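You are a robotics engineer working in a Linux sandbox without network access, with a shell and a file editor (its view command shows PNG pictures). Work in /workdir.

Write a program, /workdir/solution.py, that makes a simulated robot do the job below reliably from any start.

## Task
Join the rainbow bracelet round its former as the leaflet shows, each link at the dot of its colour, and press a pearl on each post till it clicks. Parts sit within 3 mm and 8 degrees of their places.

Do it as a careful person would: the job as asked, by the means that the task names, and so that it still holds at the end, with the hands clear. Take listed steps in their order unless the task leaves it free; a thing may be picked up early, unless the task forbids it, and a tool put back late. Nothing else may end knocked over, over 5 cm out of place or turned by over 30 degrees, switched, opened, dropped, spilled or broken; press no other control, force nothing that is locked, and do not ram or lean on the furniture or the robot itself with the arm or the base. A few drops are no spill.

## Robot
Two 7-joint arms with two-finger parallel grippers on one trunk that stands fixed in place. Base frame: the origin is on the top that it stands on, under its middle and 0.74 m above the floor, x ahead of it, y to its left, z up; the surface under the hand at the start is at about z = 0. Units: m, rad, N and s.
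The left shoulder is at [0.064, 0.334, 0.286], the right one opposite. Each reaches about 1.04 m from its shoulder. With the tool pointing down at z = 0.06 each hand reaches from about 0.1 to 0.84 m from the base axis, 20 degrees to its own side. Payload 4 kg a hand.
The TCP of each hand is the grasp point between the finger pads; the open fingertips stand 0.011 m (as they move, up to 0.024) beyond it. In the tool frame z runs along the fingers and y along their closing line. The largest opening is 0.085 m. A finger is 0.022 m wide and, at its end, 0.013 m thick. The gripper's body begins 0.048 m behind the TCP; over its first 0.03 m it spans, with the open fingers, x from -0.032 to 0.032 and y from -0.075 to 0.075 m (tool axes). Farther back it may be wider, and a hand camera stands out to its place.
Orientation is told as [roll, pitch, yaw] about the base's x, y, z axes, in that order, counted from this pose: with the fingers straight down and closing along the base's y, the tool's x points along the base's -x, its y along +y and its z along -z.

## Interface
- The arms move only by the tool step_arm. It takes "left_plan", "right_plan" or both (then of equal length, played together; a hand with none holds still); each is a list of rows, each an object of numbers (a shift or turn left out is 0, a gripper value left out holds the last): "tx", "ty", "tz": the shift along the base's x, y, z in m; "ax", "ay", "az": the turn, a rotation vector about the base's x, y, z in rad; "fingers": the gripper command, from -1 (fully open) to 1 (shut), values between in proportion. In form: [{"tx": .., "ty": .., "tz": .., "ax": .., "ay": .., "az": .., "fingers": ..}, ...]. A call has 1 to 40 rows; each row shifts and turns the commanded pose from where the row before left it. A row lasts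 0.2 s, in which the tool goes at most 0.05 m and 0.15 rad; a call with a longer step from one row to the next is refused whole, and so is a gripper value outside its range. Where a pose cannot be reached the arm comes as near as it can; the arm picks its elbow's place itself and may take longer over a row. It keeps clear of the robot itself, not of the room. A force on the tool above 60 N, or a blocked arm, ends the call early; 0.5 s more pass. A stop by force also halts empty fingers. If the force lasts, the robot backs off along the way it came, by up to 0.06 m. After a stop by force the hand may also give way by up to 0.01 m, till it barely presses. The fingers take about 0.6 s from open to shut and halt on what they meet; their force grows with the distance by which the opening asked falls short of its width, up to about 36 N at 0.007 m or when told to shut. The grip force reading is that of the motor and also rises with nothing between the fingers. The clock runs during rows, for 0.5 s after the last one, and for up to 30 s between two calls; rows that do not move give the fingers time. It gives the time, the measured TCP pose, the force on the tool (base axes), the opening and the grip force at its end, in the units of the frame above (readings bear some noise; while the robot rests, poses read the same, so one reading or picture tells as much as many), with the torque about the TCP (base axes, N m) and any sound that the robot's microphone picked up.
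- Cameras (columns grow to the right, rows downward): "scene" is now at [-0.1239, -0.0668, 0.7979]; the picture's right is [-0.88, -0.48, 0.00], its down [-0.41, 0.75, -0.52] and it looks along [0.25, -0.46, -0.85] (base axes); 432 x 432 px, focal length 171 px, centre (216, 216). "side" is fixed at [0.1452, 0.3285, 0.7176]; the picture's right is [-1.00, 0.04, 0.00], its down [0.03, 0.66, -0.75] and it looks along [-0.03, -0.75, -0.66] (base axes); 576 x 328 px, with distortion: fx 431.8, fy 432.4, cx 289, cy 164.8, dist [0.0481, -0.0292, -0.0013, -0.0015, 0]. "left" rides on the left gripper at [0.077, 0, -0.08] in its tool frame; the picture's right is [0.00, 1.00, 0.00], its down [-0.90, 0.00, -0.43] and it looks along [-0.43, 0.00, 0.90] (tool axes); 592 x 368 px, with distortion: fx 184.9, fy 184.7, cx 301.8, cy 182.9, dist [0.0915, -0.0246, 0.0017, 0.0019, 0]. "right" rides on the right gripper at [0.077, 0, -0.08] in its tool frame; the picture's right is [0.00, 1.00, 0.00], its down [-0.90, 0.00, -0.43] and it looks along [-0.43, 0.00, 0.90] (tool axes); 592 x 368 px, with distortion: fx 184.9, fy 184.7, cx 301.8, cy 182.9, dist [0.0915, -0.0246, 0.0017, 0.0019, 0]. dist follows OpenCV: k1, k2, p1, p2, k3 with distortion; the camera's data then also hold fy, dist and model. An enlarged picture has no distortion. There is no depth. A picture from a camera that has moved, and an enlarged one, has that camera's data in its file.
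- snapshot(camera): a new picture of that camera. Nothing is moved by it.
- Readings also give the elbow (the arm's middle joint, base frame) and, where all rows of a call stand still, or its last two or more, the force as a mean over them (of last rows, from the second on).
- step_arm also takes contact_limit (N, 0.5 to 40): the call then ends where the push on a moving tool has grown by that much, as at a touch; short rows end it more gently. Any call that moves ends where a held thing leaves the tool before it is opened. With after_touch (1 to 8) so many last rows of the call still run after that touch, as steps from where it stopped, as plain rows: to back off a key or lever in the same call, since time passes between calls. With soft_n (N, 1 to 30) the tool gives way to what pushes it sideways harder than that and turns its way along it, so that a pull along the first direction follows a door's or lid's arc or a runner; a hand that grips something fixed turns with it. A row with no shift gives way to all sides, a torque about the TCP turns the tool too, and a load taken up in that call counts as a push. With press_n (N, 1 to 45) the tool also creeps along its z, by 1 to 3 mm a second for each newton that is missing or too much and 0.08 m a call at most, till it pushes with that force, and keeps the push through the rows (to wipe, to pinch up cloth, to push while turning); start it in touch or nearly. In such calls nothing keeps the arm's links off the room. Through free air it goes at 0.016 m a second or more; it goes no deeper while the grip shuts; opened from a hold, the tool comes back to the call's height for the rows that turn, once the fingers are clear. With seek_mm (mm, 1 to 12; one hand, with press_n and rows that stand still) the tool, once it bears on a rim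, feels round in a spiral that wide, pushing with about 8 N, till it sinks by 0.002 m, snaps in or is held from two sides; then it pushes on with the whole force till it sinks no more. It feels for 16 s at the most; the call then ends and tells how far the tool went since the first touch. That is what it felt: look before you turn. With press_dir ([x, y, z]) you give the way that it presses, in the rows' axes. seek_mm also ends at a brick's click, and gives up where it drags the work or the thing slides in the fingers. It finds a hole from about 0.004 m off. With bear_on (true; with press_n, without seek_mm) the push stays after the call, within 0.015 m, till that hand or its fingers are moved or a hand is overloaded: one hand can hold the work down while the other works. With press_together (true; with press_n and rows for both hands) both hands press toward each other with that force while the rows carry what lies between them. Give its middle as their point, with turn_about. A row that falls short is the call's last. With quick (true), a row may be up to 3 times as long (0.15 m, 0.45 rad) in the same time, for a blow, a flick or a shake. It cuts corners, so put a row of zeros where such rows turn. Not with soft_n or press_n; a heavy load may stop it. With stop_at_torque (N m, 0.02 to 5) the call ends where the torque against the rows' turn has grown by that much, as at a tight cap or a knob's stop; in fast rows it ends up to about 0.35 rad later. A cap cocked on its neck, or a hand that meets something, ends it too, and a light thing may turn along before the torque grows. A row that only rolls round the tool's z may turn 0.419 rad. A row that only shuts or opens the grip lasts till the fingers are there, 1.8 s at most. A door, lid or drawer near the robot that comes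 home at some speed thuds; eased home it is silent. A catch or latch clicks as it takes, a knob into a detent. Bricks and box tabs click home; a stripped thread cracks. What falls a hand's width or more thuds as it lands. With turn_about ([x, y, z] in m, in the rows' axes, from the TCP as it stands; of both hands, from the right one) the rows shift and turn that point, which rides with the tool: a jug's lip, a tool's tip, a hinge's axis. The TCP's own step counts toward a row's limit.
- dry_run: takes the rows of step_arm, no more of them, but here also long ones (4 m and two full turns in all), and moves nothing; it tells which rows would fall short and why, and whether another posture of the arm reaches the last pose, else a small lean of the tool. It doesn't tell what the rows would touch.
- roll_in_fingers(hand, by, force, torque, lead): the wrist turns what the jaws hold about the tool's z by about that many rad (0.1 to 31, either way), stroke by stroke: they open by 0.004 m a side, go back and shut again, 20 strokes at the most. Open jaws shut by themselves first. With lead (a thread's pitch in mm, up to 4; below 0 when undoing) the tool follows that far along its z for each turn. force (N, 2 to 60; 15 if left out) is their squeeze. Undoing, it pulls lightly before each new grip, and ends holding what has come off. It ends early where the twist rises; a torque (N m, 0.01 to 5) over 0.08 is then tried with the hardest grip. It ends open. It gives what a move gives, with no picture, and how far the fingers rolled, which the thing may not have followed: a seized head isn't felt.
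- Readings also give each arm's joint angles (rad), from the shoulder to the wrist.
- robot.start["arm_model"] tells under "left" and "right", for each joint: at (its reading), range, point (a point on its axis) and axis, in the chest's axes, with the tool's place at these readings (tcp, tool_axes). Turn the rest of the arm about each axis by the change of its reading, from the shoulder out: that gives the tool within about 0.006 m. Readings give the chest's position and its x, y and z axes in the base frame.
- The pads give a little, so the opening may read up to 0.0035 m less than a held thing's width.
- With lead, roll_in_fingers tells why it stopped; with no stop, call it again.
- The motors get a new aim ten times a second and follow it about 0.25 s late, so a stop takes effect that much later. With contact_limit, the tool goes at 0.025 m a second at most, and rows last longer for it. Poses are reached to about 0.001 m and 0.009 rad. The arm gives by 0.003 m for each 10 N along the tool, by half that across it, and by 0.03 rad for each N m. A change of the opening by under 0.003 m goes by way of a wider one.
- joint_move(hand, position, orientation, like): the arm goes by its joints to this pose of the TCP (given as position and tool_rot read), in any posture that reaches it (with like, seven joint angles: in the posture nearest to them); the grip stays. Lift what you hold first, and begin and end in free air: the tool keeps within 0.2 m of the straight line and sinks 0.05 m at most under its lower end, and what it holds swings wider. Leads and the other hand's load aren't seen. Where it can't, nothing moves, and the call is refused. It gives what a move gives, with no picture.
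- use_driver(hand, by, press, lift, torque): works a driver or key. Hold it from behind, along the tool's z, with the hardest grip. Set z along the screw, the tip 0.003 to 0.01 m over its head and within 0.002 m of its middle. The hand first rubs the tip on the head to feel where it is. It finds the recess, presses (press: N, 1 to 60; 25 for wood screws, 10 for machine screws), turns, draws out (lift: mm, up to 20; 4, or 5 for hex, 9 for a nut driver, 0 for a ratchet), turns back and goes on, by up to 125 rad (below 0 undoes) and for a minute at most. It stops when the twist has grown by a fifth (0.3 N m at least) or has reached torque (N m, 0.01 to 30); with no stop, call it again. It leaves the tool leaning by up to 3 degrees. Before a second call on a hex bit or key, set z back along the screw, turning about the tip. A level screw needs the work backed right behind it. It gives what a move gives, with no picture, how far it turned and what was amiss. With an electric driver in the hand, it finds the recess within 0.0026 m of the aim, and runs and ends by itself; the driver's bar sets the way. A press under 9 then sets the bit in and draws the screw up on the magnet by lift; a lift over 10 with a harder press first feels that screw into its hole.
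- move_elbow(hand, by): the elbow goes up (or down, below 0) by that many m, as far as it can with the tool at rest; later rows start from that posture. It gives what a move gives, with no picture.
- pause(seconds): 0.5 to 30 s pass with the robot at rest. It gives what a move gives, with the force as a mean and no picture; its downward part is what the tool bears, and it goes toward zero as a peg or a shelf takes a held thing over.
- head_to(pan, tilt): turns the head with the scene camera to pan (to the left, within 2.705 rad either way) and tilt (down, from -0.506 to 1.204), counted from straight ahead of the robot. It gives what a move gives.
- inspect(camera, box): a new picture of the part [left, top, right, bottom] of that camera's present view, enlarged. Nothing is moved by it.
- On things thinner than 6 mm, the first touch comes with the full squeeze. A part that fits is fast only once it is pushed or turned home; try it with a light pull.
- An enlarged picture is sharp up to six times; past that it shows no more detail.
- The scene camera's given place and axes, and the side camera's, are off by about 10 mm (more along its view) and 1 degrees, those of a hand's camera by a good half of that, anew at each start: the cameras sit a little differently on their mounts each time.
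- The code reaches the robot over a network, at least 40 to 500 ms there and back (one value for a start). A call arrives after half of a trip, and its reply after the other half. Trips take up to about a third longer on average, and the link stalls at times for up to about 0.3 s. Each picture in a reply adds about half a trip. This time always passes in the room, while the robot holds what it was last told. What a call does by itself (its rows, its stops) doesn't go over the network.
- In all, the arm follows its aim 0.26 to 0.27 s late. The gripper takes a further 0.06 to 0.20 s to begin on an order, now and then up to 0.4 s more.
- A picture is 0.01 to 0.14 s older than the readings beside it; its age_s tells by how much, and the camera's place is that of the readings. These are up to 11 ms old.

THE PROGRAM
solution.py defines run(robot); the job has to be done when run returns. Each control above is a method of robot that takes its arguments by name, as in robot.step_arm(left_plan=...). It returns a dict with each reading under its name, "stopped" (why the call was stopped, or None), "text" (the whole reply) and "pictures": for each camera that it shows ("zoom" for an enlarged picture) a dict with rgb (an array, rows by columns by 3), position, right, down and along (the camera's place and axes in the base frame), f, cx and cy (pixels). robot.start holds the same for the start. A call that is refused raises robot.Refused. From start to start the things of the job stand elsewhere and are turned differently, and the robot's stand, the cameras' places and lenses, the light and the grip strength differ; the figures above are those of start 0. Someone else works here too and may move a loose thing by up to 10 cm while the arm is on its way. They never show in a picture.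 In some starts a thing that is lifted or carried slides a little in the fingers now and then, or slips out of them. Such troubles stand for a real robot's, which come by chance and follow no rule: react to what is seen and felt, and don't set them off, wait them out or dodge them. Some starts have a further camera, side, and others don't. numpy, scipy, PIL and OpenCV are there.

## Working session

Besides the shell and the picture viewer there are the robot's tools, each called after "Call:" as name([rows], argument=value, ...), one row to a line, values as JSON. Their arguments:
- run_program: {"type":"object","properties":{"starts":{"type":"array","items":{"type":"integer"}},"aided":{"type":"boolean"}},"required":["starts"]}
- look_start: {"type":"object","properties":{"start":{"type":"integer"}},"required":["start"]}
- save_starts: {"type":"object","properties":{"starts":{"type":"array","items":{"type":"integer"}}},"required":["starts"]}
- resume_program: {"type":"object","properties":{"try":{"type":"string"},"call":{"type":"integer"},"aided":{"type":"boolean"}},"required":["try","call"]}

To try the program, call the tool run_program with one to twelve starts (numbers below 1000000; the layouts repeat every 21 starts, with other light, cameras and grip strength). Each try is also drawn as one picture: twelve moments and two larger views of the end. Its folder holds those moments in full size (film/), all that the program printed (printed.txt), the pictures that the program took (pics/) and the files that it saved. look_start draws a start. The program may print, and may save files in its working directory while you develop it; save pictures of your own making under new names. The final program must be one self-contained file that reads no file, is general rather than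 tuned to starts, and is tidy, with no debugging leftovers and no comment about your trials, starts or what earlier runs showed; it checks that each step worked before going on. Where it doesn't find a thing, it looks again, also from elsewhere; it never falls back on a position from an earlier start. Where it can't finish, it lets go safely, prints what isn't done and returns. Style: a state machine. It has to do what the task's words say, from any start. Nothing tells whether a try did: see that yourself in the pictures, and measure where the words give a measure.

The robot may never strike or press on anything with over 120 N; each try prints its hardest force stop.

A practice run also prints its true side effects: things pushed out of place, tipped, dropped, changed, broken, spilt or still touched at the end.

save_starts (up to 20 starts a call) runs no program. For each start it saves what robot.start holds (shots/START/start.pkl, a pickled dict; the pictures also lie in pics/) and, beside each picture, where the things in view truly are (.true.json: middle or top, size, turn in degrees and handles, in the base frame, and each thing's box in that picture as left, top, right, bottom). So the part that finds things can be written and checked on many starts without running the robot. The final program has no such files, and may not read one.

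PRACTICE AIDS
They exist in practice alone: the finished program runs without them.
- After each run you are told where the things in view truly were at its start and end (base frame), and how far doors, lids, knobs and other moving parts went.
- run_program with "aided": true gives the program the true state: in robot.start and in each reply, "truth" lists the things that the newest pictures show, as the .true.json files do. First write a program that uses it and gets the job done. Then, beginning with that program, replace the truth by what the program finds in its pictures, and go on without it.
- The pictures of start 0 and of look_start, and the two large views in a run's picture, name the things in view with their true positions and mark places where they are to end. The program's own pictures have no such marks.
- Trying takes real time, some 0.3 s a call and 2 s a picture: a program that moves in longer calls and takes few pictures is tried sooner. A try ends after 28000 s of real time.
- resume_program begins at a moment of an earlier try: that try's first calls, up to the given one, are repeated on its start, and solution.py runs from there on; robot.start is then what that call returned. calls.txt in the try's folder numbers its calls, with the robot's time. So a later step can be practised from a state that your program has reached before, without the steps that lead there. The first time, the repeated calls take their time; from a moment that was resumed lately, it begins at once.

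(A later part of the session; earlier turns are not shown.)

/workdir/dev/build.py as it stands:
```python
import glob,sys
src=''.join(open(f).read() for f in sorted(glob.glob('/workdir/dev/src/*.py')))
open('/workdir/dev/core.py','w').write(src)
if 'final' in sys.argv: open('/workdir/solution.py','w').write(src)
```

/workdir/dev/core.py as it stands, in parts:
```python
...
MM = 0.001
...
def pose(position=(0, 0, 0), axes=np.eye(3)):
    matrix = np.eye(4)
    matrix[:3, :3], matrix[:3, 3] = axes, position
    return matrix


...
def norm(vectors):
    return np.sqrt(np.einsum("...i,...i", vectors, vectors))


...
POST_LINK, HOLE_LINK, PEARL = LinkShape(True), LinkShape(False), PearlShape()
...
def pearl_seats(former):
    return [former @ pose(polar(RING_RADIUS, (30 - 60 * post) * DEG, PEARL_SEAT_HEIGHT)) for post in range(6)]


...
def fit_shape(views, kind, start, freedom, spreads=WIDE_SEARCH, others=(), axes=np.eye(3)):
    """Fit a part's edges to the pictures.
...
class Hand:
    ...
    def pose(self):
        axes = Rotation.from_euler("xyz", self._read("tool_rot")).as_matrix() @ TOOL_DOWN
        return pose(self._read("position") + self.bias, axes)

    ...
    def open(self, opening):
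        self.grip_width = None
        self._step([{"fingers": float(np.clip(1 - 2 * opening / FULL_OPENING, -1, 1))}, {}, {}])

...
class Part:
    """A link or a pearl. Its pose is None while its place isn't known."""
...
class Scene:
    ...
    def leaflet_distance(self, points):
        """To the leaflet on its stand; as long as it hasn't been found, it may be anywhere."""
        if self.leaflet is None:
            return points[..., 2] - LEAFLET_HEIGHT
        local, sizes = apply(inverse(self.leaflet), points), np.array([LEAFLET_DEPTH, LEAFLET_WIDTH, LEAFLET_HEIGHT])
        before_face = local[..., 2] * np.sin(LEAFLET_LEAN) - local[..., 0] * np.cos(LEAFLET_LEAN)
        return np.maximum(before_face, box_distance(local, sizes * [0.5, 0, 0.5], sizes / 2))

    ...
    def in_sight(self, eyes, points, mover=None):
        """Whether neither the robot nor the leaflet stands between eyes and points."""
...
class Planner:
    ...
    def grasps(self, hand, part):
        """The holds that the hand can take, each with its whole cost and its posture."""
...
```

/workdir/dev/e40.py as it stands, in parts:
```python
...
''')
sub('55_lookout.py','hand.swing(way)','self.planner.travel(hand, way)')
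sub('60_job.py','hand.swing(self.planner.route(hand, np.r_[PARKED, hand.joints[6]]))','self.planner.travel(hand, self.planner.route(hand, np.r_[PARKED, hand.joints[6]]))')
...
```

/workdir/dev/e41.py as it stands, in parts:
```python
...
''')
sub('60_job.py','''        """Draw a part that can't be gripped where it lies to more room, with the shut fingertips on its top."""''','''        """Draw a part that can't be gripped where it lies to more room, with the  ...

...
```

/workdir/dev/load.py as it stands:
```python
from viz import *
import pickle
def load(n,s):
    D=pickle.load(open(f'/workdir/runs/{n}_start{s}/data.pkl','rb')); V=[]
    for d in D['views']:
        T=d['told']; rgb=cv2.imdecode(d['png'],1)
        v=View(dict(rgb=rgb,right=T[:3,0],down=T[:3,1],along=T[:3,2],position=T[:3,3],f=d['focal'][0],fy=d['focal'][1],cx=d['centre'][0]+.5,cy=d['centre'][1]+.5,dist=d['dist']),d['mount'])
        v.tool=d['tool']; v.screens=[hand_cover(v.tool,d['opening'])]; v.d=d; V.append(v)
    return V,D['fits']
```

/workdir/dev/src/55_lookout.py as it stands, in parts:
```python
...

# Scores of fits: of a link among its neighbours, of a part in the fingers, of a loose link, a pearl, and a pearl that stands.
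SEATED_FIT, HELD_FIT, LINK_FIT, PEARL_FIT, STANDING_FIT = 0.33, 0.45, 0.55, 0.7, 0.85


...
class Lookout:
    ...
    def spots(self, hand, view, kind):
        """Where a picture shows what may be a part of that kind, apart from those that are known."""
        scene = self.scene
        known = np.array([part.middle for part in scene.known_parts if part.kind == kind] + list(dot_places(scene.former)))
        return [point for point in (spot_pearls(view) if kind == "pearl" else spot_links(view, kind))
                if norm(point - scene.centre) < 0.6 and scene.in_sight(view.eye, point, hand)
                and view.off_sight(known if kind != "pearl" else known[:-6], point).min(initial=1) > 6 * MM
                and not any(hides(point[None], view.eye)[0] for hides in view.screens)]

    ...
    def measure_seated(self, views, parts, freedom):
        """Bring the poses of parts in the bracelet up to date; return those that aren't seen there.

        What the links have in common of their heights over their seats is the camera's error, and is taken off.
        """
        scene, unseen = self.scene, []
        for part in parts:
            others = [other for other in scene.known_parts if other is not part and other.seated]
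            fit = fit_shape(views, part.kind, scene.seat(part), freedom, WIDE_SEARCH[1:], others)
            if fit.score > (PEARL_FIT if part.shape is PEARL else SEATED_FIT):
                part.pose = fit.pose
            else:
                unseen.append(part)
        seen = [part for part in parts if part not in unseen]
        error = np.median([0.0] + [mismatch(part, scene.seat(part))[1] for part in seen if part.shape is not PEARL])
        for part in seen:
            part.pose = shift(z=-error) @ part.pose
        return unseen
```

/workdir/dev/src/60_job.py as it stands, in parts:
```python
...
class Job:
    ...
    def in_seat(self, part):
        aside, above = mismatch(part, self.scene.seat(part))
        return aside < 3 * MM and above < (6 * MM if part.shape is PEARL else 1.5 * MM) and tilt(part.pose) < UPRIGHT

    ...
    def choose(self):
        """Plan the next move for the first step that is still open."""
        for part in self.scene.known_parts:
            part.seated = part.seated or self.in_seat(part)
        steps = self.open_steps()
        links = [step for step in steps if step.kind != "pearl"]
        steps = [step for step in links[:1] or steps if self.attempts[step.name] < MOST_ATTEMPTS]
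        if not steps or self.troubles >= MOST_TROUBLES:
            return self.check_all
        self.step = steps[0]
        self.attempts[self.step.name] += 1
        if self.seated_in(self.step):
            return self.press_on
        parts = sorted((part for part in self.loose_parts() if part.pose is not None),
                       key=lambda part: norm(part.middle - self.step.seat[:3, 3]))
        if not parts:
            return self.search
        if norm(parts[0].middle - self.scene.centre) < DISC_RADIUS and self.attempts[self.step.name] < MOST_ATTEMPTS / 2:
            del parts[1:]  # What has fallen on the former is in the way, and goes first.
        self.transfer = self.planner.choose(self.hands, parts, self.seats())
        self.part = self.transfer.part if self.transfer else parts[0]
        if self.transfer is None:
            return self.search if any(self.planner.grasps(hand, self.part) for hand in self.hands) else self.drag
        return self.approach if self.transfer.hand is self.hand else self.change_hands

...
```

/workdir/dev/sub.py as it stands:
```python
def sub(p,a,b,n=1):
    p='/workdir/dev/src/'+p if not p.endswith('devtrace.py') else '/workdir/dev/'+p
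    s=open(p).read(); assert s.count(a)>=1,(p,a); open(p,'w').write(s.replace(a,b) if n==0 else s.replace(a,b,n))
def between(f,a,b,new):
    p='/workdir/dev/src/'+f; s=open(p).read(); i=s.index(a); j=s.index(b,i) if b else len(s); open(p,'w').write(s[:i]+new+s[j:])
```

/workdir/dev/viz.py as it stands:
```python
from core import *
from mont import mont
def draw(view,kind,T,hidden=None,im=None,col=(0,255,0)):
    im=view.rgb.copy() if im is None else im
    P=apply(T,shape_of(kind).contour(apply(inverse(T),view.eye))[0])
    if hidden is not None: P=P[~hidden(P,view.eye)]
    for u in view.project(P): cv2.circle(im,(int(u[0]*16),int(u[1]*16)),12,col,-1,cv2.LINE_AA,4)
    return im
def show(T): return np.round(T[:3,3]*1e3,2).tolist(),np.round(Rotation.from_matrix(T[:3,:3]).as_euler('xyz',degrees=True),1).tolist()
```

```bash
cd /workdir; cat runs/034_start104/log.txt | cut -c1-170 | awk '$1>340 && $1<1020' | grep -vE "CARRY|APPROACH|RELEASE|CHOOSE|INSPECT [lr]|identify pearl|ALIGN|PICK" | sed -E 's/ F \[.*\] open/ open/' | head -130
```

```text
 343.6 c129   in fingers moved [ 0.3 -0.1  0. ] [ 0.3  0.6 -0. ] open 48.3 v34 [0.91 0.91 0.91]
 343.6 c130   ring re 0.7/0.3 ye 0.5/0.0 bl 0.5/-0.0 [32, 35] 0.76 0.81 0.65 1.0s
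 343.6 c130 SET_DOWN r orange link
 350.9 c131   feel 4.0 reached True off [ 0.3 -0.3 -0.3] [ 0.2 -0.3 -0.3] open 48.3
 356.6 c135   ring re 0.6/0.2 or 0.6/0.1 ye 0.5/-0.1 bl 0.5/0.0 [36] 0.77 0.89 0.80 0.72 0.7s
 356.6 c135   plan right STAGE (275.3 -338.8 0.8 | 0.0 0.0 -120.0) w48 tilt 0 lean 40 drop 0 cost 6.01 4.6s
 373.1 c140   again (-5.3 -220.9 -0.3 | -0.2 0.2 -115.1) was (-6.0 -220.8 -0.1 | 0.1 0.3 -114.6) v37 [0.90]
 377.4 c141   feel 4.0 reached True off [ 0.3 -0.4 -0.4] [0.1 0.1 0. ] open 56.1
 379.1 c142   gripped 48.0
 384.5 c145     < joint_move stopped: stopped (right hand): the held thing left the tool; the commanded pose is now the measured one
 387.2 c145   !! Hindered the part has slipped from its grip
 387.2 c145 RECOVER r green link
 390.1 c147 INSPECT_CLOSELY r green link
 410.8 c155   ring re 0.5/0.2 or 0.6/0.1 ye 0.3/0.0 bl 0.3/-0.3 [38, 39] 0.77 0.86 0.86 0.77 1.4s
 410.8 c155 SEARCH r green link
 422.0 c161   identify green (176.9 -168.5 8.8 | -102.5 85.9 118.1) False v41 [0.27 0.25 0.32 0.26 0.64 0.49 0.83 0.83] []
 422.0 c162   identify purple (442.2 -484.3 20.9 | 171.2 7.8 -107.5) False v42 [0.12 0.10 0.13 0.10 0.18 0.01 0.03 0.19] []
 422.0 c163   identify purple (131.7 -332.0 12.0 | 12.1 -1.6 -163.0) False v43 [0.10 0.09 0.16 0.16 0.06 0.09 0.15 0.15] []
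 447.1 c174   identify green (177.0 -170.0 12.0 | -55.3 87.2 165.6) False v51 [0.23 0.28 0.26 0.34 0.83 0.76 0.88 0.88] []
 447.1 c175   identify purple (423.2 -474.3 -0.2 | 0.3 -0.2 45.0) True v52 [0.85 0.21] []
 473.9 c185   examine green [ 169. -177.   10.] (177.9 -169.9 11.2 | -84.7 85.4 135.9) tilt 90 best 0.75 v55  [] 7.8s
 473.9 c185   plan left STAGE (275.3 -338.8 11.3 | -120.0 90.0 0.0) w48 tilt 90 lean -0 drop 0 cost 7.41 6.5s
 473.9 c185 CHANGE_HANDS r green link
 499.0 c189 TAKE_OVER l green link
 499.0 c189   plan left STAGE (275.3 -338.8 11.3 | -120.0 90.0 0.0) w48 tilt 90 lean 0 drop 0 cost 7.35 6.3s
 524.5 c197   again (177.2 -169.4 11.0 | -93.2 85.3 127.3) was (177.8 -169.1 12.0 | -84.7 85.4 136.0) v56 [0.76]
 529.2 c198   feel 4.0 reached True off [ 0.3  0.  -0.5] [-0.1  0.1  0.3] open 56.4
 531.2 c199   gripped 47.7
 544.0 c204   in fingers moved [-0.8  0.2 -0.3] [-6.4 -0.8 -0.2] open 47.4 v57 [0.51 0.72 0.72]
 544.0 c204 SET_DOWN l green link
 551.6 c205   feel 4.0 reached True off [-0.  -1.3  3. ] [-0.2 -0.1 -0.1] open 47.4
 556.9 c207 EXAMINE l green link
 582.6 c219   examine green [ 270. -330.    9.] (276.4 -340.7 10.9 | 90.1 85.4 -149.6) tilt 90 best 0.75 v60  [] 10.1s
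 582.6 c219   plan left STAGE (255.3 -399.6 0.0 | 0.0 0.0 -120.0) w48 tilt 0 lean -50 drop 0 cost 4.43 8.0s
 610.2 c224   again (275.8 -340.5 10.7 | 91.6 85.1 -148.1) was (276.4 -340.7 10.9 | 90.1 85.4 -149.6) v61 [0.82]
 615.6 c225   feel 4.0 reached True off [ 0.9 -0.3 -0.4] [0.1 0.1 0.3] open 56.1
 618.0 c226   gripped 47.9
 633.1 c232   in fingers moved [-1.5  0.   1.4] [1.3 4.2 1.8] open 47.9 v62 [0.78 0.81 0.81]
 633.1 c232   redirect 1 False
 633.1 c232 REPLAN l green link
 633.1 c232   redirect 332 True STAGE tilt 0 drop 0.5 cost 3.6
 639.7 c235   in fingers moved [-0.3  0.   0.3] [ 0.1 -0.   0.1] open 47.9 v63 [0.80 0.81 0.81]
 639.7 c235 SET_DOWN l green link
 647.4 c236   feel 4.0 reached False off [ 0.7 -0.6  4.8] [ 0.   0.1 -0.1] open 47.9
 653.2 c238 EXAMINE l green link
 688.6 c252   examine green [ 214. -462.   10.] (217.4 -457.5 0.6 | -0.3 -0.3 -117.5) tilt 0 best 0.81 v66  [] 17.0s
 688.6 c252   plan right seat w14 tilt 0 lean 40 drop 0 cost 3.81 0.7s
 688.6 c252 CHANGE_HANDS l green link
 717.9 c259     STRAYED [-1.62  0.02  0.04  1.73 -0.09  1.3   1.49] [ 0.16 -0.01  0.17  0.01 -0.01 -0.    0.01]
 723.5 c260 TAKE_OVER r green link
 723.5 c260   plan right seat w14 tilt 0 lean 40 drop 0 cost 3.69 0.8s
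 739.0 c266   again (216.0 -457.0 -0.5 | -0.3 -0.2 -117.8) was (217.4 -458.3 -0.2 | -0.3 -0.3 -117.5) v67 [0.87]
 743.4 c267   feel 4.0 reached True off [1.1 0.2 0.2] [-0.2  0.2  0.2] open 22.5
 745.4 c268   gripped 14.4
 745.4 c269     < step_arm stopped: stopped in row 9 (right hand): the held thing left the tool; the commanded pose is now the measured one
 748.4 c269   !! Hindered the part has slipped from its grip
 748.4 c269 RECOVER r green link
 751.3 c271 INSPECT_CLOSELY r green link
 773.0 c280   ring re 0.5/0.1 or 0.7/0.0 ye 0.3/0.0 bl 0.3/-0.3 [68, 69] 0.76 0.86 0.86 0.77 1.1s
 773.0 c280 SEARCH r green link
 783.8 c286   identify green (243.7 -439.7 -2.1 | 3.0 -72.8 160.3) False v71 [0.25 0.19 0.34 0.24 0.89 0.89 0.78 0.78] []
 783.8 c287   identify purple (431.6 -479.0 0.9 | 0.4 -0.4 -124.8) False v72 [0.28 0.17 0.29 0.17 0.15 0.27 0.20 0.13] []
 805.7 c298   identify green (240.8 -440.2 -1.8 | 23.1 -81.7 139.0) False v80 [0.26 0.27 0.27 0.27 0.75 0.75 0.60 0.60] []
 805.7 c299   identify purple (423.2 -474.3 -0.2 | 0.3 -0.2 45.0) True v81 [0.85 0.20] []
 835.8 c310   examine green [ 252. -442.    3.] (242.1 -439.3 2.9 | 3.5 -72.4 160.1) tilt 72 best 0.77 v84  [] 8.4s
 835.8 c310   plan right STAGE (235.3 -438.8 0.8 | 0.0 0.0 -90.0) w48 tilt 0 lean 30 drop 0 cost 4.99 5.5s
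 863.0 c315   again (241.5 -439.0 2.2 | 1.7 -72.3 162.3) was (242.1 -439.3 2.9 | 3.5 -72.4 160.1) v85 [0.84]
 867.6 c316   feel 4.0 reached True off [ 0.7  0.1 -0.2] [-0.1  0.  -0.3] open 56.5
 869.4 c317   gripped 48.0
 890.1 c324   in fingers moved [-0.8 -0.1  0.1] [ 0.2 -0.3 -0.4] open 48.0 v86 [0.87 0.87 0.86]
 890.1 c324 SET_DOWN r green link
 896.8 c325   feel 4.0 reached False off [-0.1  0.5  3.3] [ 0.2 -0.2 -0.1] open 48.0
 901.7 c327 EXAMINE r green link
 935.6 c340   examine green [ 235. -441.   11.] (234.8 -438.9 0.5 | -0.3 -0.3 -90.1) tilt 0 best 0.84 v89  [] 9.0s
 935.6 c340   plan right seat w14 tilt 0 lean 40 drop 0 cost 3.72 1.0s
 958.2 c345   again (233.7 -438.6 -0.3 | -0.2 -0.1 -90.3) was (234.8 -438.9 0.5 | -0.3 -0.3 -90.1) v90 [0.87]
 962.5 c346   feel 4.0 reached True off [ 0.4 -0.3 -0.5] [ 0.1 -0.2  0.2] open 22.1
 964.2 c347   gripped 14.0
 973.0 c352   in fingers moved [-0.9 -0.5 -0.8] [ 5.  -0.4  1.4] open 14.0 v91 [0.68 0.72 0.72]
 973.0 c353   ring re 0.7/0.2 ye 0.7/-0.1 bl 0.6/0.0 [92] 0.66 0.85 0.71 0.5s
 973.0 c353 SET_DOWN r green link
 980.7 c354   feel 4.0 reached False off [0.  0.1 4.1] [-0.1  0.  -0.2] open 14.0
 986.7 c358   ring re 0.7/0.2 or 1.3/-0.1 ye 0.2/0.0 gr 1.2/-0.1 bl 0.3/0.2 [93] 0.67 0.84 0.85 0.77 0.69 0.8s
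 986.7 c358   plan right seat w14 tilt 0 lean 40 drop 0 cost 2.20 0.6s
 997.6 c363   again (421.6 -474.7 -0.7 | 0.4 -0.6 45.0) was (423.2 -474.3 -0.2 | 0.3 -0.2 45.0) v94 [0.88]
1001.9 c364   feel 4.0 reached True off [ 0.  -0.1  1.6] [-0.  -0.1  0.1] open 21.7
1003.7 c365   gripped 13.7
1014.4 c370   in fingers moved [0.5 0.4 0. ] [-0.4  0.4  0.5] open 13.7 v95 [0.76 0.77 0.77]
1014.4 c371   ring re 0.3/-0.0 ye 0.2/0.0 bl 0.3/0.0 [93, 96] 0.70 0.70 0.64 1.0s
1014.4 c371 SET_DOWN r purple link
```

```bash
cd /workdir/dev; cat > t46.py <<'E'
from load import *
import sys
bare,full=[],[]
for s in (96,117,125,71,56,57,58):
    V,F=load('034',s); D=pickle.load(open(f'/workdir/runs/034_start{s}/data.pkl','rb'))
    for st in D['states']:
        if st['name']!='inspect' and st['name']!='inspect_closely': continue
        ids=[k for k,v in enumerate(V) if v.d['call']>st['call']][:1 if st['name']=='inspect' else 2]
        parts=[]
        for k,T,seated,cl in st['parts']:
            if seated and T is not None: p=Part(k,T); parts.append(p)
        if sum(p.kind!='pearl' for p in parts)<6: continue
        for seat in pearl_seats(st['former']):
            there=[p for p in parts if p.kind=='pearl' and norm(p.pose[:3,3]-seat[:3,3])<.008]
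            f=fit_shape([V[i] for i in ids],'pearl',seat,IN_SEAT,WIDE_SEARCH[1:],[p for p in parts if p not in there])
            (full if there else bare).append((round(f.score,2),len(ids),round(norm(f.pose[:3,3]-seat[:3,3])*1e3,1)))
print(len(bare),sorted(bare)[::-1][:25]); print(len(full),sorted(full)[:30])
E
python3 t46.py
```

```text
162 [(np.float64(0.86), 1, np.float64(0.8)), (np.float64(0.84), 1, np.float64(0.5)), (np.float64(0.7), 1, np.float64(0.5)), (np.float64(0.66), 1, np.float64(0.7)), (np.float64(0.61), 1, np.float64(1.6)), (np.float64(0.61), 1, np.float64(1.1)), (np.float64(0.55), 1, np.float64(2.0)), (np.float64(0.55), 1, np.float64(0.9)), (np.float64(0.54), 1, np.float64(2.7)), (np.float64(0.52), 1, np.float64(2.1)), (np.float64(0.5), 1, np.float64(0.6)), (np.float64(0.5), 1, np.float64(0.5)), (np.float64(0.49), 2, np.float64(1.6)), (np.float64(0.49), 1, np.float64(1.4)), (np.float64(0.49), 1, np.float64(1.2)), (np.float64(0.49), 1, np.float64(0.9)), (np.float64(0.48), 1, np.float64(2.0)), (np.float64(0.48), 1, np.float64(1.3)), (np.float64(0.47), 1, np.float64(2.2)), (np.float64(0.47), 1, np.float64(1.1)), (np.float64(0.46), 2, np.float64(1.1)), (np.float64(0.45), 1, np.float64(0.3)), (np.float64(0.44), 1, np.float64(2.0)), (np.float64(0.44), 1, np.float64(1.2)), (np.float64(0.44), 1, np.float64(0.6))]
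210 [(0.0, 1, np.float64(0.0)), (0.0, 1, np.float64(0.0)), (0.0, 1, np.float64(0.0)), (0.0, 1, np.float64(0.0)), (0.0, 1, np.float64(0.0)), (0.0, 1, np.float64(0.0)), (0.0, 1, np.float64(0.0)), (np.float64(0.35), 1, np.float64(0.5)), (np.float64(0.39), 1, np.float64(0.3)), (np.float64(0.43), 1, np.float64(0.7)), (np.float64(0.5), 1, np.float64(0.7)), (np.float64(0.55), 1, np.float64(0.1)), (np.float64(0.62), 1, np.float64(0.5)), (np.float64(0.64), 1, np.float64(0.4)), (np.float64(0.65), 1, np.float64(0.7)), (np.float64(0.66), 1, np.float64(0.2)), (np.float64(0.67), 2, np.float64(0.9)), (np.float64(0.69), 1, np.float64(1.0)), (np.float64(0.7), 1, np.float64(0.6)), (np.float64(0.7), 1, np.float64(0.9)), (np.float64(0.71), 1, np.float64(0.5)), (np.float64(0.71), 1, np.float64(0.6)), (np.float64(0.71), 2, np.float64(0.2)), (np.float64(0.72), 1, np.float64(0.6)), (np.float64(0.72), 1, np.float64(0.8)), (np.float64(0.75), 1, np.float64(0.4)), (np.float64(0.76), 1, np.float64(0.2)), (np.float64(0.76), 1, np.float64(0.3)), (np.float64(0.76), 1, np.float64(0.5)), (np.float64(0.77), 1, np.float64(0.3))]
```

```bash
cd /workdir/dev; python3 - <<'E'
from sub import *
sub('55_lookout.py','''# Scores of fits: of a link among its neighbours, of a part in the fingers, of a loose link, a pearl, and a pearl that stands.
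SEATED_FIT, HELD_FIT, LINK_FIT, PEARL_FIT, STANDING_FIT = 0.33, 0.45, 0.55, 0.7, 0.85
''','''# The least scores of fits: of parts in the bracelet, of a part in the fingers, of loose parts, and of a pearl that stands.
SEATED_LINK_FIT, SEATED_PEARL_FIT, HELD_FIT, LINK_FIT, PEARL_FIT, STANDING_FIT = 0.33, 0.6, 0.45, 0.55, 0.7, 0.85
''')
sub('55_lookout.py','(PEARL_FIT if part.shape is PEARL else SEATED_FIT)','(SEATED_PEARL_FIT if part.shape is PEARL else SEATED_LINK_FIT)')
sub('55_lookout.py','''                if norm(point - scene.centre) < 0.6 and scene.in_sight(view.eye, point, hand)
''','''                if norm(point - scene.centre) < 0.6 and scene.in_sight(view.eye, point, hand)
                and (scene.leaflet is None or scene.leaflet_distance(point) > 0)
''')
sub('60_job.py','(6 * MM if part.shape is PEARL else 1.5 * MM)','(6 * MM if part.shape is PEARL else 2.1 * MM)')
sub('60_job.py','''        if self.transfer is None:
            return self.search if any(self.planner.grasps(hand, self.part) for hand in self.hands) else self.drag
''','''        if self.transfer is None and not self.part.examined:
            return self.examine
        if self.transfer is None:
            return self.search if any(self.planner.grasps(hand, self.part) for hand in self.hands) else self.drag
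''')
E
python3 build.py; cat > ../solution.py <<'E'
import sys; sys.path.insert(0,'/workdir/dev')
import ex5
def run(robot): ex5.run(robot,links=0.3,pearls=0.3,limit=2200)
E
```

```text
(no output)
```

Call:
run_program(starts=[59,60,61,63,64,65], aided=true)

```text
start 59: the program ran to its end; ended at 1874 s after 874 calls; force stops 0; side effects: none; picture: runs/035_start59/film.png
truly, at the start (base frame, m): bracelet link middle [0.27, -0.406, 0.011], turned -6.0 degrees; bracelet link middle [0.131, -0.154, 0.015], turned 45.0 degrees; bracelet link middle [0.07, -0.17, 0.011], turned -119.0 degrees; bracelet link middle [0.26, -0.323, 0.015], turned 53.0 degrees; bracelet link middle [0.386, -0.408, 0.011], turned 52.0 degrees; pearl cap middle [0.103, -0.032, 0.011], turned -40.0 degrees; pearl cap middle [0.141, -0.064, 0.011], turned -40.0 degrees; pearl cap middle [0.18, -0.097, 0.011], turned -40.0 degrees; pearl cap middle [0.218, -0.129, 0.011], turned -40.0 degrees; pearl cap middle [0.256, -0.161, 0.011], turned -40.0 degrees; pearl cap middle [0.294, -0.194, 0.011], turned -40.0 degrees; rainbow bracelet leaflet middle [0.43, -0.056, 0.133], turned -33.0 degrees; felt pearl pad middle [0.199, -0.113, 0.003], turned -40.0 degrees
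truly, at the end (base frame, m): bracelet link middle [0.188, -0.278, 0.023], turned -15.0 degrees; bracelet link middle [0.164, -0.301, 0.027], turned -75.0 degrees; bracelet link middle [0.132, -0.292, 0.023], turned -135.0 degrees; bracelet link middle [0.123, -0.26, 0.027], turned 165.0 degrees; bracelet link middle [0.147, -0.236, 0.023], turned 104.0 degrees; pearl cap middle [0.19, -0.26, 0.039], turned -8.0 degrees; pearl cap middle [0.181, -0.294, 0.039], turned 5.0 degrees; pearl cap middle [0.13, -0.243, 0.039], turned 33.0 degrees; pearl cap middle [0.146, -0.304, 0.039], turned 5.0 degrees; pearl cap middle [0.165, -0.234, 0.039], turned -129.0 degrees; pearl cap middle [0.121, -0.278, 0.039], turned 34.0 degrees; starter link middle [0.179, -0.245, 0.027], turned 45.0 degrees; felt pearl pad middle [0.194, -0.1, 0.003], turned -42.0 degrees; rainbow bracelet leaflet middle [0.43, -0.056, 0.133], turned -33.0 degrees
dropping blue [ 220. -271.   71.]
carry: forced drop
dropping green [  77. -195.   63.]
carry: forced drop
dropping pearl [ 150. -201.   66.]
carry: forced drop
pick: the fingers did not close on the pearl part as planned
pick: the fingers did not close on the pearl part as planned
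dropping pearl [ 114. -104.   60.]
carry: forced drop
The bracelet is finished.

start 60: the program ran to its end; ended at 1104 s after 529 calls; force stops 0; side effects: none; picture: runs/035_start60/film.png
truly, at the start (base frame, m): bracelet link middle [0.143, -0.385, 0.011], turned 21.0 degrees; bracelet link middle [0.079, -0.162, 0.015], turned 33.0 degrees; bracelet link middle [-0.003, -0.251, 0.011], turned -115.0 degrees; bracelet link middle [0.293, -0.375, 0.015], turned 90.0 degrees; bracelet link middle [0.313, -0.473, 0.011], turned 25.0 degrees; pearl cap middle [0.218, -0.154, 0.011], turned -47.0 degrees; pearl cap middle [0.252, -0.19, 0.011], turned -47.0 degrees; pearl cap middle [0.286, -0.227, 0.011], turned -47.0 degrees; pearl cap middle [0.32, -0.264, 0.011], turned -47.0 degrees; pearl cap middle [0.354, -0.301, 0.011], turned -47.0 degrees; pearl cap middle [0.387, -0.338, 0.011], turned -47.0 degrees; rainbow bracelet leaflet middle [0.324, 0.005, 0.133], turned -40.0 degrees; felt pearl pad middle [0.303, -0.246, 0.003], turned -47.0 degrees; starter link middle [0.179, -0.245, 0.027], turned 45.0 degrees
truly, at the end (base frame, m): bracelet link middle [0.188, -0.277, 0.023], turned -15.0 degrees; bracelet link middle [0.165, -0.301, 0.027], turned -75.0 degrees; bracelet link middle [0.12, -0.295, 0.023], turned -120.0 degrees; bracelet link middle [0.123, -0.26, 0.027], turned 164.0 degrees; bracelet link middle [0.313, -0.473, 0.011], turned 25.0 degrees; pearl cap middle [0.218, -0.154, 0.011], turned -47.0 degrees; pearl cap middle [0.252, -0.19, 0.011], turned -47.0 degrees; pearl cap middle [0.286, -0.227, 0.011], turned -47.0 degrees; pearl cap middle [0.32, -0.264, 0.011], turned -47.0 degrees; pearl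 cap middle [0.354, -0.301, 0.011], turned -47.0 degrees; pearl cap middle [0.387, -0.338, 0.011], turned -47.0 degrees; starter link middle [0.18, -0.245, 0.027], turned 45.0 degrees; felt pearl pad middle [0.303, -0.246, 0.003], turned -47.0 degrees; rainbow bracelet leaflet middle [0.324, 0.005, 0.133], turned -40.0 degrees
carry: the part has slipped from its grip
dropping yellow [ 141. -200.   75.]
carry: forced drop
dropping green [ 125. -280.   71.]
carry: forced drop
Not done: green link, purple link, pearl 5, pearl 4, pearl 6, pearl 3, pearl 1, pearl 2

start 61: the program ran to its end; ended at 1307 s after 551 calls; force stops 0; side effects: none; picture: runs/035_start61/film.png
truly, at the start (base frame, m): bracelet link middle [0.158, -0.407, 0.011], turned 42.0 degrees; bracelet link middle [0.043, -0.146, 0.015], turned 22.0 degrees; bracelet link middle [0.029, -0.244, 0.011], turned -110.0 degrees; bracelet link middle [0.254, -0.357, 0.015], turned 64.0 degrees; bracelet link middle [0.231, -0.432, 0.011], turned 43.0 degrees; pearl cap middle [0.128, -0.059, 0.011], turned -46.0 degrees; pearl cap middle [0.162, -0.096, 0.011], turned -46.0 degrees; pearl cap middle [0.197, -0.132, 0.011], turned -46.0 degrees; pearl cap middle [0.231, -0.168, 0.011], turned -46.0 degrees; pearl cap middle [0.266, -0.204, 0.011], turned -46.0 degrees; pearl cap middle [0.3, -0.24, 0.011], turned -46.0 degrees; rainbow bracelet leaflet middle [0.44, -0.128, 0.133], turned -39.0 degrees; felt pearl pad middle [0.214, -0.15, 0.003], turned -46.0 degrees; starter link middle [0.179, -0.245, 0.027], turned 45.0 degrees; masking tape roll middle [0.757, -0.233, 0.012], turned -45.0 degrees
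truly, at the end (base frame, m): bracelet link middle [0.188, -0.278, 0.023], turned -16.0 degrees; bracelet link middle [0.164, -0.302, 0.027], turned -75.0 degrees; bracelet link middle [0.132, -0.293, 0.023], turned -135.0 degrees; bracelet link middle [0.123, -0.26, 0.027], turned 165.0 degrees; bracelet link middle [0.147, -0.236, 0.023], turned 104.0 degrees; pearl cap middle [0.165, -0.234, 0.039], turned 0.0 degrees; pearl cap middle [0.181, -0.295, 0.039], turned 28.0 degrees; pearl cap middle [0.13, -0.243, 0.039], turned 58.0 degrees; pearl cap middle [0.121, -0.278, 0.039], turned 28.0 degrees; pearl cap middle [0.146, -0.304, 0.039], turned -33.0 degrees; pearl cap middle [0.191, -0.259, 0.039], turned 16.0 degrees; starter link middle [0.18, -0.245, 0.027], turned 45.0 degrees; felt pearl pad middle [0.214, -0.15, 0.003], turned -46.0 degrees; rainbow bracelet leaflet middle [0.44, -0.128, 0.133], turned -39.0 degrees
dropping purple [ 211. -278.  125.]
carry: forced drop
dropping pearl [ 298. -242.   56.]
carry: forced drop
The bracelet is finished.

start 63: the program ran to its end; ended at 2201 s after 1178 calls; force stops 0; side effects: none; picture: runs/035_start63/film.png
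truly, at the start (base frame, m): bracelet link middle [0.158, -0.429, 0.011], turned 25.0 degrees; bracelet link middle [0.068, -0.135, 0.015], turned 50.0 degrees; bracelet link middle [0.0, -0.224, 0.011], turned -110.0 degrees; bracelet link middle [0.265, -0.351, 0.015], turned 58.0 degrees; bracelet link middle [0.217, -0.409, 0.011], turned 68.0 degrees; pearl cap middle [0.16, -0.117, 0.011], turned -47.0 degrees; pearl cap middle [0.194, -0.153, 0.011], turned -47.0 degrees; pearl cap middle [0.228, -0.19, 0.011], turned -47.0 degrees; pearl cap middle [0.262, -0.227, 0.011], turned -47.0 degrees; pearl cap middle [0.296, -0.264, 0.011], turned -47.0 degrees; pearl cap middle [0.33, -0.3, 0.011], turned -47.0 degrees; rainbow bracelet leaflet middle [0.358, -0.017, 0.133], turned -28.0 degrees; felt pearl pad middle [0.245, -0.209, 0.003], turned -47.0 degrees; starter link middle [0.179, -0.245, 0.027], turned 45.0 degrees; masking tape roll middle [0.757, -0.233, 0.012], turned -45.0 degrees
truly, at the end (base frame, m): bracelet link middle [0.202, -0.356, 0.016], turned -72.0 degrees; bracelet link middle [0.169, -0.356, 0.017], turned -87.0 degrees; bracelet link middle [0.144, -0.338, 0.022], turned -166.0 degrees; bracelet link middle [0.157, -0.311, 0.03], turned 118.0 degrees; bracelet link middle [0.189, -0.315, 0.025], turned 45.0 degrees; pearl cap middle [0.175, -0.308, 0.043], turned -74.0 degrees; pearl cap middle [0.143, -0.326, 0.043], turned -46.0 degrees; pearl cap middle [0.152, -0.36, 0.031], turned -42.0 degrees; pearl cap middle [0.233, -0.285, 0.006], turned 176.0 degrees; starter link middle [0.179, -0.245, 0.027], turned 45.0 degrees; felt pearl pad middle [0.245, -0.209, 0.003], turned -47.0 degrees; rainbow bracelet leaflet middle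 [0.358, -0.017, 0.133], turned -28.0 degrees
dropping blue [ 245. -337.   64.]
carry: forced drop
dropping purple [ 237. -348.   69.]
carry: forced drop
carry: the part has slipped from its grip
carry: the part has slipped from its grip
dropping pearl [ 294. -264.   65.]
carry: forced drop
dropping pearl [ 257. -300.   65.]
carry: forced drop
drag: the fingertips met something on their way down
set_down: the part has slipped from its grip
the orange part isn't in its seat
the yellow part isn't in its seat
the green part isn't in its seat
the blue part isn't in its seat
the purple part isn't in its seat
the pearl part isn't in its seat
the pearl part isn't in its seat
the pearl part isn't in its seat
CUT at limit

start 64: the program ran to its end; ended at 1642 s after 713 calls; force stops 0; side effects: none; picture: runs/035_start64/film.png
truly, at the start (base frame, m): bracelet link middle [0.169, -0.389, 0.011], turned 9.0 degrees; bracelet link middle [0.074, -0.12, 0.015], turned 90.0 degrees; bracelet link middle [0.035, -0.235, 0.011], turned -132.0 degrees; bracelet link middle [0.251, -0.315, 0.015], turned 83.0 degrees; bracelet link middle [0.261, -0.399, 0.011], turned 50.0 degrees; pearl cap middle [0.151, -0.103, 0.011], turned -42.0 degrees; pearl cap middle [0.189, -0.136, 0.011], turned -42.0 degrees; pearl cap middle [0.226, -0.169, 0.011], turned -42.0 degrees; pearl cap middle [0.263, -0.202, 0.011], turned -42.0 degrees; pearl cap middle [0.301, -0.236, 0.011], turned -42.0 degrees; pearl cap middle [0.338, -0.269, 0.011], turned -42.0 degrees; rainbow bracelet leaflet middle [0.312, 0.043, 0.133], turned -31.0 degrees
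truly, at the end (base frame, m): bracelet link middle [0.1, -0.348, 0.008], turned 78.0 degrees; bracelet link middle [0.165, -0.301, 0.027], turned -75.0 degrees; bracelet link middle [0.035, -0.235, 0.011], turned -132.0 degrees; bracelet link middle [0.123, -0.26, 0.027], turned 165.0 degrees; bracelet link middle [0.26, -0.344, 0.011], turned 50.0 degrees; pearl cap middle [0.151, -0.103, 0.011], turned -42.0 degrees; pearl cap middle [0.189, -0.136, 0.011], turned -42.0 degrees; pearl cap middle [0.226, -0.169, 0.011], turned -42.0 degrees; pearl cap middle [0.263, -0.202, 0.011], turned -42.0 degrees; pearl cap middle [0.301, -0.236, 0.011], turned -42.0 degrees; pearl cap middle [0.338, -0.269, 0.011], turned -42.0 degrees; starter link middle [0.179, -0.244, 0.027], turned 45.0 degrees; felt pearl pad middle [0.245, -0.186, 0.003], turned -42.0 degrees; rainbow bracelet leaflet middle [0.312, 0.043, 0.133], turned -31.0 degrees
dropping yellow [ 155. -258.   72.]
carry: forced drop
set_down: the part has slipped from its grip
pick: the part has slipped from its grip
dropping orange [ 171. -363.   70.]
carry: forced drop
drag: the fingertips can't get at the orange part
drag: the fingertips can't get at the orange part
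drag: the fingertips can't get at the orange part
drag: the fingertips can't get at the orange part
drag: the fingertips can't get at the orange part
Not done: orange link, green link, purple link, pearl 5, pearl 4, pearl 6, pearl 3, pearl 1, pearl 2

start 65: the program ran to its end; ended at 1710 s after 740 calls; force stops 0; side effects: none; picture: runs/035_start65/film.png
truly, at the start (base frame, m): bracelet link middle [0.223, -0.39, 0.011], turned 15.0 degrees; bracelet link middle [0.014, -0.135, 0.015], turned 44.0 degrees; bracelet link middle [0.042, -0.094, 0.011], turned -135.0 degrees; bracelet link middle [0.301, -0.372, 0.015], turned 55.0 degrees; bracelet link middle [0.417, -0.41, 0.011], turned 50.0 degrees; pearl cap middle [0.112, -0.084, 0.011], turned -37.0 degrees; pearl cap middle [0.152, -0.114, 0.011], turned -37.0 degrees; pearl cap middle [0.192, -0.144, 0.011], turned -37.0 degrees; pearl cap middle [0.232, -0.174, 0.011], turned -37.0 degrees; pearl cap middle [0.272, -0.204, 0.011], turned -37.0 degrees; pearl cap middle [0.312, -0.234, 0.011], turned -37.0 degrees; rainbow bracelet leaflet middle [0.408, -0.038, 0.133], turned -56.0 degrees; felt pearl pad middle [0.212, -0.159, 0.003], turned -37.0 degrees; starter link middle [0.179, -0.245, 0.027], turned 45.0 degrees
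truly, at the end (base frame, m): bracelet link middle [0.188, -0.278, 0.023], turned -15.0 degrees; bracelet link middle [0.164, -0.302, 0.027], turned -75.0 degrees; bracelet link middle [0.132, -0.293, 0.023], turned -135.0 degrees; bracelet link middle [0.123, -0.26, 0.027], turned 166.0 degrees; bracelet link middle [0.147, -0.237, 0.023], turned 104.0 degrees; pearl cap middle [0.165, -0.234, 0.039], turned -23.0 degrees; pearl cap middle [0.13, -0.244, 0.039], turned -21.0 degrees; pearl cap middle [0.19, -0.26, 0.039], turned 136.0 degrees; pearl cap middle [0.121, -0.278, 0.039], turned 38.0 degrees; pearl cap middle [0.146, -0.304, 0.039], turned -23.0 degrees; pearl cap middle [0.181, -0.295, 0.039], turned -53.0 degrees; starter link middle [0.179, -0.245, 0.027], turned 45.0 degrees; felt pearl pad middle [0.212, -0.159, 0.003], turned -37.0 degrees; rainbow bracelet leaflet middle [0.408, -0.038, 0.133], turned -56.0 degrees
dropping yellow [ 162. -289.   70.]
carry: forced drop
dropping purple [ 397. -375.   60.]
carry: forced drop
dropping pearl [ 145. -229.   66.]
carry: forced drop
The bracelet is finished.
```

```bash
cd /workdir; cat runs/035_start60/log.txt | cut -c1-200 | awk '$1>560' | grep -vE "CARRY|APPROACH|RELEASE|CHOOSE|INSPECT [lr]|identify (pearl|purple)|ALIGN|PICK" | sed -E 's/ F \[.*\] open/ open/' | head -70
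```

```text
 562.8 c269   in fingers moved [-0.  -0.   0.6] [ 0.4  1.  -0.2] open 48.0 v82 [0.87 0.87 0.87]
 562.8 c270   ring re 0.6/-0.2 ye 0.5/-0.2 bl 0.5/0.2 [80, 83] 0.65 0.76 0.57 0.7s
 562.8 c270 SET_DOWN l orange link
 568.4 c271   feel 4.0 reached True off [-0.3  0.4 -0.3] [-0.2 -0.   0.2] open 48.0
 573.3 c275   ring re 0.9/-0.3 or 0.4/0.1 ye 0.5/0.2 bl 0.6/-0.7 [84] 0.67 0.84 0.79 0.65 0.5s
 573.3 c275   plan left seat w48 tilt 0 lean 20 drop 12 cost 2.76 0.5s
 585.3 c281   again (-1.9 -250.4 -0.4 | 0.0 0.2 -114.8) was (-1.7 -250.4 0.2 | 0.1 0.1 -114.8) v85 [0.89]
 588.9 c282   feel 4.0 reached True off [-0.2  0.5 -0.8] [-0.2 -0.   0.4] open 56.0
 590.6 c283   gripped 47.9
 600.3 c287   !! Hindered forced drop
 600.3 c287 RECOVER l green link
 602.8 c289 INSPECT_CLOSELY l green link
 617.9 c297   ring re 0.5/0.0 or 0.6/0.2 ye 0.5/-0.1 bl 0.6/0.1 [86, 87] 0.66 0.79 0.74 0.73 1.0s
 617.9 c297 SEARCH l green link
 624.4 c302   identify green (121.6 -293.7 12.6 | 0.0 0.1 -119.8) False v89 [0.82 0.42] [('br', [0.12, -0.295, 0.023], 0)]
 638.7 c314   identify green (121.5 -294.1 12.5 | 0.1 0.1 -119.8) False v98 [0.69 0.33] [('br', [0.12, -0.295, 0.023], 0)]
 653.8 c320   identify green (121.4 -293.6 12.5 | -0.1 0.1 -119.9) False v100 [0.78 0.41] [('br', [0.12, -0.295, 0.023], 0)]
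 672.5 c330   examine green [ 120. -296.   23.] None tilt False best 0.33 v103 [('br', [0.12, -0.295, 0.023], 0)] 14.2s
 690.2 c334   identify green (121.6 -293.8 12.6 | -0.0 0.1 -119.9) False v105 [0.77 0.34] [('br', [0.12, -0.295, 0.023], 0)]
 697.3 c338   identify green (121.3 -293.9 12.5 | -0.0 0.1 -119.9) False v107 [0.79 0.39] [('br', [0.12, -0.295, 0.023], 0)]
 724.3 c352   examine green [ 120. -296.   23.] None tilt False best 0.39 v111 [('br', [0.12, -0.295, 0.023], 0)] 12.4s
 741.5 c357   identify green (111.9 -294.7 30.9 | 176.7 -10.7 -120.5) False v113 [0.35 0.19 0.35 0.37 0.33 0.17 0.18 0.18] [('br', [0.12, -0.295, 0.023], 0)]
 762.4 c367   identify green (122.2 -294.2 12.4 | -0.1 0.6 -120.2) False v117 [0.65 0.28] [('br', [0.12, -0.295, 0.023], 0)]
 770.1 c371   examine green [ 121. -296.   23.] None tilt False best 0 v118 [('br', [0.12, -0.295, 0.023], 0)] 0.3s
 787.1 c381   identify green (125.9 -276.1 20.1 | -5.8 70.0 -105.5) False v122 [0.13 0.21 0.14 0.14 0.18 0.17 0.13 0.19] [('br', [0.12, -0.295, 0.023], 0)]
 802.7 c387   identify green (121.1 -292.8 12.4 | -0.3 0.3 -120.1) False v124 [0.64 0.40] [('br', [0.12, -0.295, 0.023], 0)]
 815.2 c391   examine green [ 120. -295.   23.] None tilt False best 0 v125 [('br', [0.12, -0.295, 0.023], 0)] 0.9s
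 825.3 c396   identify green (104.0 -283.9 10.9 | -4.6 -13.7 -136.9) False v127 [0.11 0.12 0.20 0.12 0.11 0.16 0.13 0.14] []
 831.2 c400   identify green (124.4 -295.2 34.3 | 167.4 8.5 -112.6) False v129 [0.16 0.40 0.20 0.35 0.20 0.33 0.25 0.14] [('br', [0.12, -0.295, 0.023], 0)]
 851.4 c408 SEARCH l green link
 859.1 c413   identify green (121.5 -293.8 12.6 | -0.0 0.1 -119.9) False v133 [0.78 0.40] [('br', [0.12, -0.295, 0.023], 0)]
 881.4 c431   identify green (121.6 -293.8 12.5 | 0.0 0.1 -119.9) False v146 [0.79 0.40] [('br', [0.12, -0.295, 0.023], 0)]
 904.4 c442   examine green [ 120. -296.   23.] None tilt False best 0.33 v149 [('br', [0.12, -0.295, 0.023], 0)] 13.5s
 921.5 c446   identify green (121.4 -293.7 12.6 | -0.0 0.1 -119.9) False v151 [0.76 0.35] [('br', [0.12, -0.295, 0.023], 0)]
 928.8 c450   identify green (121.3 -293.8 12.5 | 0.0 0.1 -120.0) False v153 [0.79 0.39] [('br', [0.12, -0.295, 0.023], 0)]
 956.0 c464   examine green [ 120. -296.   23.] None tilt False best 0.4 v157 [('br', [0.12, -0.295, 0.023], 0)] 14.0s
 974.8 c469   identify green (114.3 -298.7 7.9 | 0.1 -11.4 -119.8) False v159 [0.35 0.19 0.44 0.39 0.32 0.18 0.19 0.17] [('br', [0.12, -0.295, 0.023], 0)]
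 995.2 c479   identify green (122.1 -294.0 12.4 | -0.1 0.6 -120.2) False v163 [0.64 0.28] [('br', [0.12, -0.295, 0.023], 0)]
1003.1 c483   examine green [ 121. -296.   23.] None tilt False best 0 v164 [('br', [0.12, -0.295, 0.023], 0)] 0.4s
1020.0 c493   identify green (126.3 -274.4 22.6 | -20.8 83.9 -120.5) False v168 [0.17 0.14 0.15 0.14 0.18 0.11 0.13 0.31] [('br', [0.12, -0.295, 0.023], 0)]
1036.4 c499   identify green (121.5 -292.6 12.4 | -0.4 0.2 -120.1) False v170 [0.64 0.36] [('br', [0.12, -0.295, 0.023], 0)]
1049.4 c503   examine green [ 120. -295.   23.] None tilt False best 0 v171 [('br', [0.12, -0.295, 0.023], 0)] 1.3s
1059.9 c508   identify green (103.6 -283.7 9.8 | -9.0 -13.5 -137.5) False v173 [0.11 0.14 0.24 0.20 0.10 0.16 0.14 0.14] []
1065.3 c512   identify green (124.3 -294.8 32.3 | 159.0 6.1 -112.5) False v175 [0.43 0.15 0.42 0.22 0.21 0.30 0.18 0.25] [('br', [0.12, -0.295, 0.023], 0)]
1085.7 c520 CHECK_ALL l green link
1085.7 c520 INSPECT_CLOSELY l green link
1100.3 c528   ring re 0.4/0.0 or 0.4/0.3 ye 0.4/-0.2 bl 0.5/0.1 [178, 179] 0.67 0.78 0.72 0.79 0.9s
1104.2 c529 END
```

```bash
cd /workdir; grep -nE "Hindered|DRAG|stroke|touch|LET_GO|REPLAN|  examine|  plan|no plan" runs/035_start63/log.txt | cut -c1-190 | awk '$2>800 || $1 ~ /:1[0-9][0-9][0-9]\./' | head -70
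```

```text
219: 827.8 c395   examine purple [ 313. -389.   11.] (316.5 -388.6 0.5 | 0.3 -0.0 -150.4) tilt 0 best 0.81 v110 [('br', [0.314, -0.39, 0.011], 0)] 12.9s
221: 827.8 c395   plan left seat w14 tilt 0 lean -20 drop 0 cost 1.23 1.2s
225: 849.5 c399   plan left seat w14 tilt 0 lean -20 drop 0 cost 1.24 0.6s
241: 900.2 c423   plan left seat w13 tilt 0 lean -40 drop 0 cost 0.99 5.2s
259: 934.5 c441   plan left seat w13 tilt 0 lean -40 drop 0 cost 1.36 5.5s
277: 968.8 c459   plan left seat w13 tilt 0 lean -40 drop 0 cost 0.63 4.9s
295:1000.6 c476   plan left seat w13 tilt 0 lean -30 drop 0 cost 0.43 6.0s
302:1026.2 c486   !! Hindered forced drop
316:1078.6 c524   examine pearl [ 338. -183.    5.] (337.9 -182.9 1.0 | -0.0 0.3 -157.1) tilt 0 best 0.94 v142 [('pe', [0.337, -0.183, 0.006], 0)] 7.6s
318:1078.6 c524   plan left seat w13 tilt 0 lean 10 drop 0 cost 0.69 4.3s
325:1106.1 c534   !! Hindered forced drop
340:1159.0 c573   examine pearl [ 337. -183.    5.] (337.9 -182.9 0.4 | 0.0 0.2 166.3) tilt 0 best 0.93 v159 [('pe', [0.337, -0.183, 0.006], 0)] 9.0s
341:1190.2 c585   examine pearl [ 234. -285.    5.] None tilt False best 0.36 v162 [('pe', [0.233, -0.285, 0.006], 160)] 8.5s
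342:1206.8 c594   examine pearl [ 165. -233.   18.] (164.7 -228.2 26.0 | -0.0 85.0 -96.5) tilt 85 best 0.82 v165 [('br', [0.147, -0.236, 0.023], 0)] 8.1s
344:1206.8 c594   no plan 2.7s
345:1206.8 c594 DRAG l pearl 3
346:1206.8 c594   stroke [ 6.2 23.2  0. ]
347:1206.8 c594   touch left (164.7 -230.5 57.4 | 180.0 1.0 150.0) 4.1s
349:1227.7 c597   !! Hindered the fingertips met something on their way down
364:1280.1 c636   examine pearl [ 338. -183.    5.] (337.7 -182.8 0.9 | 0.0 0.3 -172.7) tilt 0 best 0.96 v181 [('pe', [0.337, -0.183, 0.006], 0)] 7.0s
365:1308.4 c648   examine pearl [ 234. -285.    5.] None tilt False best 0.35 v184 [('pe', [0.233, -0.285, 0.006], 160)] 9.4s
366:1326.5 c657   examine pearl [ 166. -233.   18.] None tilt False best 0.46 v187 [('br', [0.147, -0.236, 0.023], 0)] 7.9s
376:1355.2 c679   examine pearl [ 234. -285.    5.] None tilt False best 0.79 v200 [('pe', [0.233, -0.285, 0.006], 160)] 8.5s
377:1378.8 c689   examine pearl [ 165. -232.   18.] (167.6 -234.0 31.4 | 180.0 48.0 -11.5) tilt 132 best 0.87 v203 [('br', [0.147, -0.236, 0.023], 0)] 7.1s
379:1378.8 c689   plan left STAGE (256.0 -328.7 8.2 | 180.0 75.0 -60.0) w13 tilt 105 lean -30 drop 0 cost 10.70 3.7s
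393:1456.9 c719   examine pearl [ 253. -324.    7.] (231.6 -310.4 30.6 | 0.0 0.3 13.9) tilt 0 best 0.85 v208 [('br', [0.242, -0.316, 0.014], 21)] 7.7s
395:1456.9 c719   plan left seat w13 tilt 0 lean -30 drop 0 cost 0.39 4.7s
434:1515.5 c757   !! Hindered the part has slipped from its grip
482:1631.1 c835   examine pearl [ 338. -183.    5.] (337.9 -182.9 -0.1 | 0.0 0.3 -167.4) tilt 0 best 0.95 v271 [('pe', [0.337, -0.183, 0.006], 0)] 7.2s
483:1659.1 c846   examine pearl [ 234. -284.    5.] None tilt False best 0.79 v274 [('pe', [0.233, -0.285, 0.006], 160)] 7.9s
484:1683.4 c857   examine pearl [ 146. -371.    5.] (152.6 -359.2 25.5 | 0.0 0.1 13.7) tilt 0 best 0.76 v277 [('pe', [0.152, -0.36, 0.031], 22)] 5.2s
485:1712.2 c869   examine pearl [ 143. -332.   18.] (143.7 -325.9 38.1 | 0.0 0.4 -73.8) tilt 0 best 0.85 v280 [('br', [0.144, -0.338, 0.022], 20)] 5.8s
486:1737.0 c880   examine pearl [ 167. -234.   18.] None tilt False best 0.56 v283 [] 7.1s
487:1760.6 c890   examine purple [ 190. -315.   24.] (187.6 -314.1 14.5 | 9.7 -8.5 45.5) tilt 13 best 0.63 v286 [('br', [0.189, -0.315, 0.025], 13)] 12.5s
533:1844.7 c956   examine pearl [ 234. -284.    5.] None tilt False best 0.79 v337 [('pe', [0.233, -0.285, 0.006], 160)] 7.6s
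534:1874.7 c968   examine orange [ 180. -245.   22.] (175.6 -249.9 -1.8 | -1.1 13.8 45.2) tilt 14 best 0.73 v340 [] 4.7s
535:1898.6 c978   examine pearl [ 176. -310.   18.] (175.3 -308.0 38.0 | 0.0 0.5 -60.7) tilt 0 best 0.79 v343 [('br', [0.189, -0.315, 0.025], 13)] 6.0s
536:1920.7 c988   examine pearl [ 191. -258.   18.] None tilt False best 0.52 v346 [] 8.0s
537:1944.1 c998   examine pearl [ 166. -234.   18.] None tilt False best 0.58 v349 [] 7.2s
538:1967.7 c1008   examine blue [ 158. -310.   27.] None tilt False best 0.32 v352 [('br', [0.157, -0.311, 0.03], 16)] 12.4s
560:2019.2 c1046   examine pearl [ 233. -285.    6.] None tilt False best 0.78 v378 [('pe', [0.233, -0.285, 0.006], 160)] 6.1s
583:2072.2 c1085   examine pearl [ 234. -286.    5.] None tilt False best 0.76 v405 [('pe', [0.233, -0.285, 0.006], 160)] 6.6s
605:2114.7 c1124   examine blue [ 158. -310.   26.] None tilt False best 0.27 v431 [('br', [0.157, -0.311, 0.03], 16)] 5.0s
618:2172.9 c1158   examine pearl [ 236. -284.    5.] None tilt False best 0.77 v448 [('pe', [0.233, -0.285, 0.006], 160)] 7.9s
```

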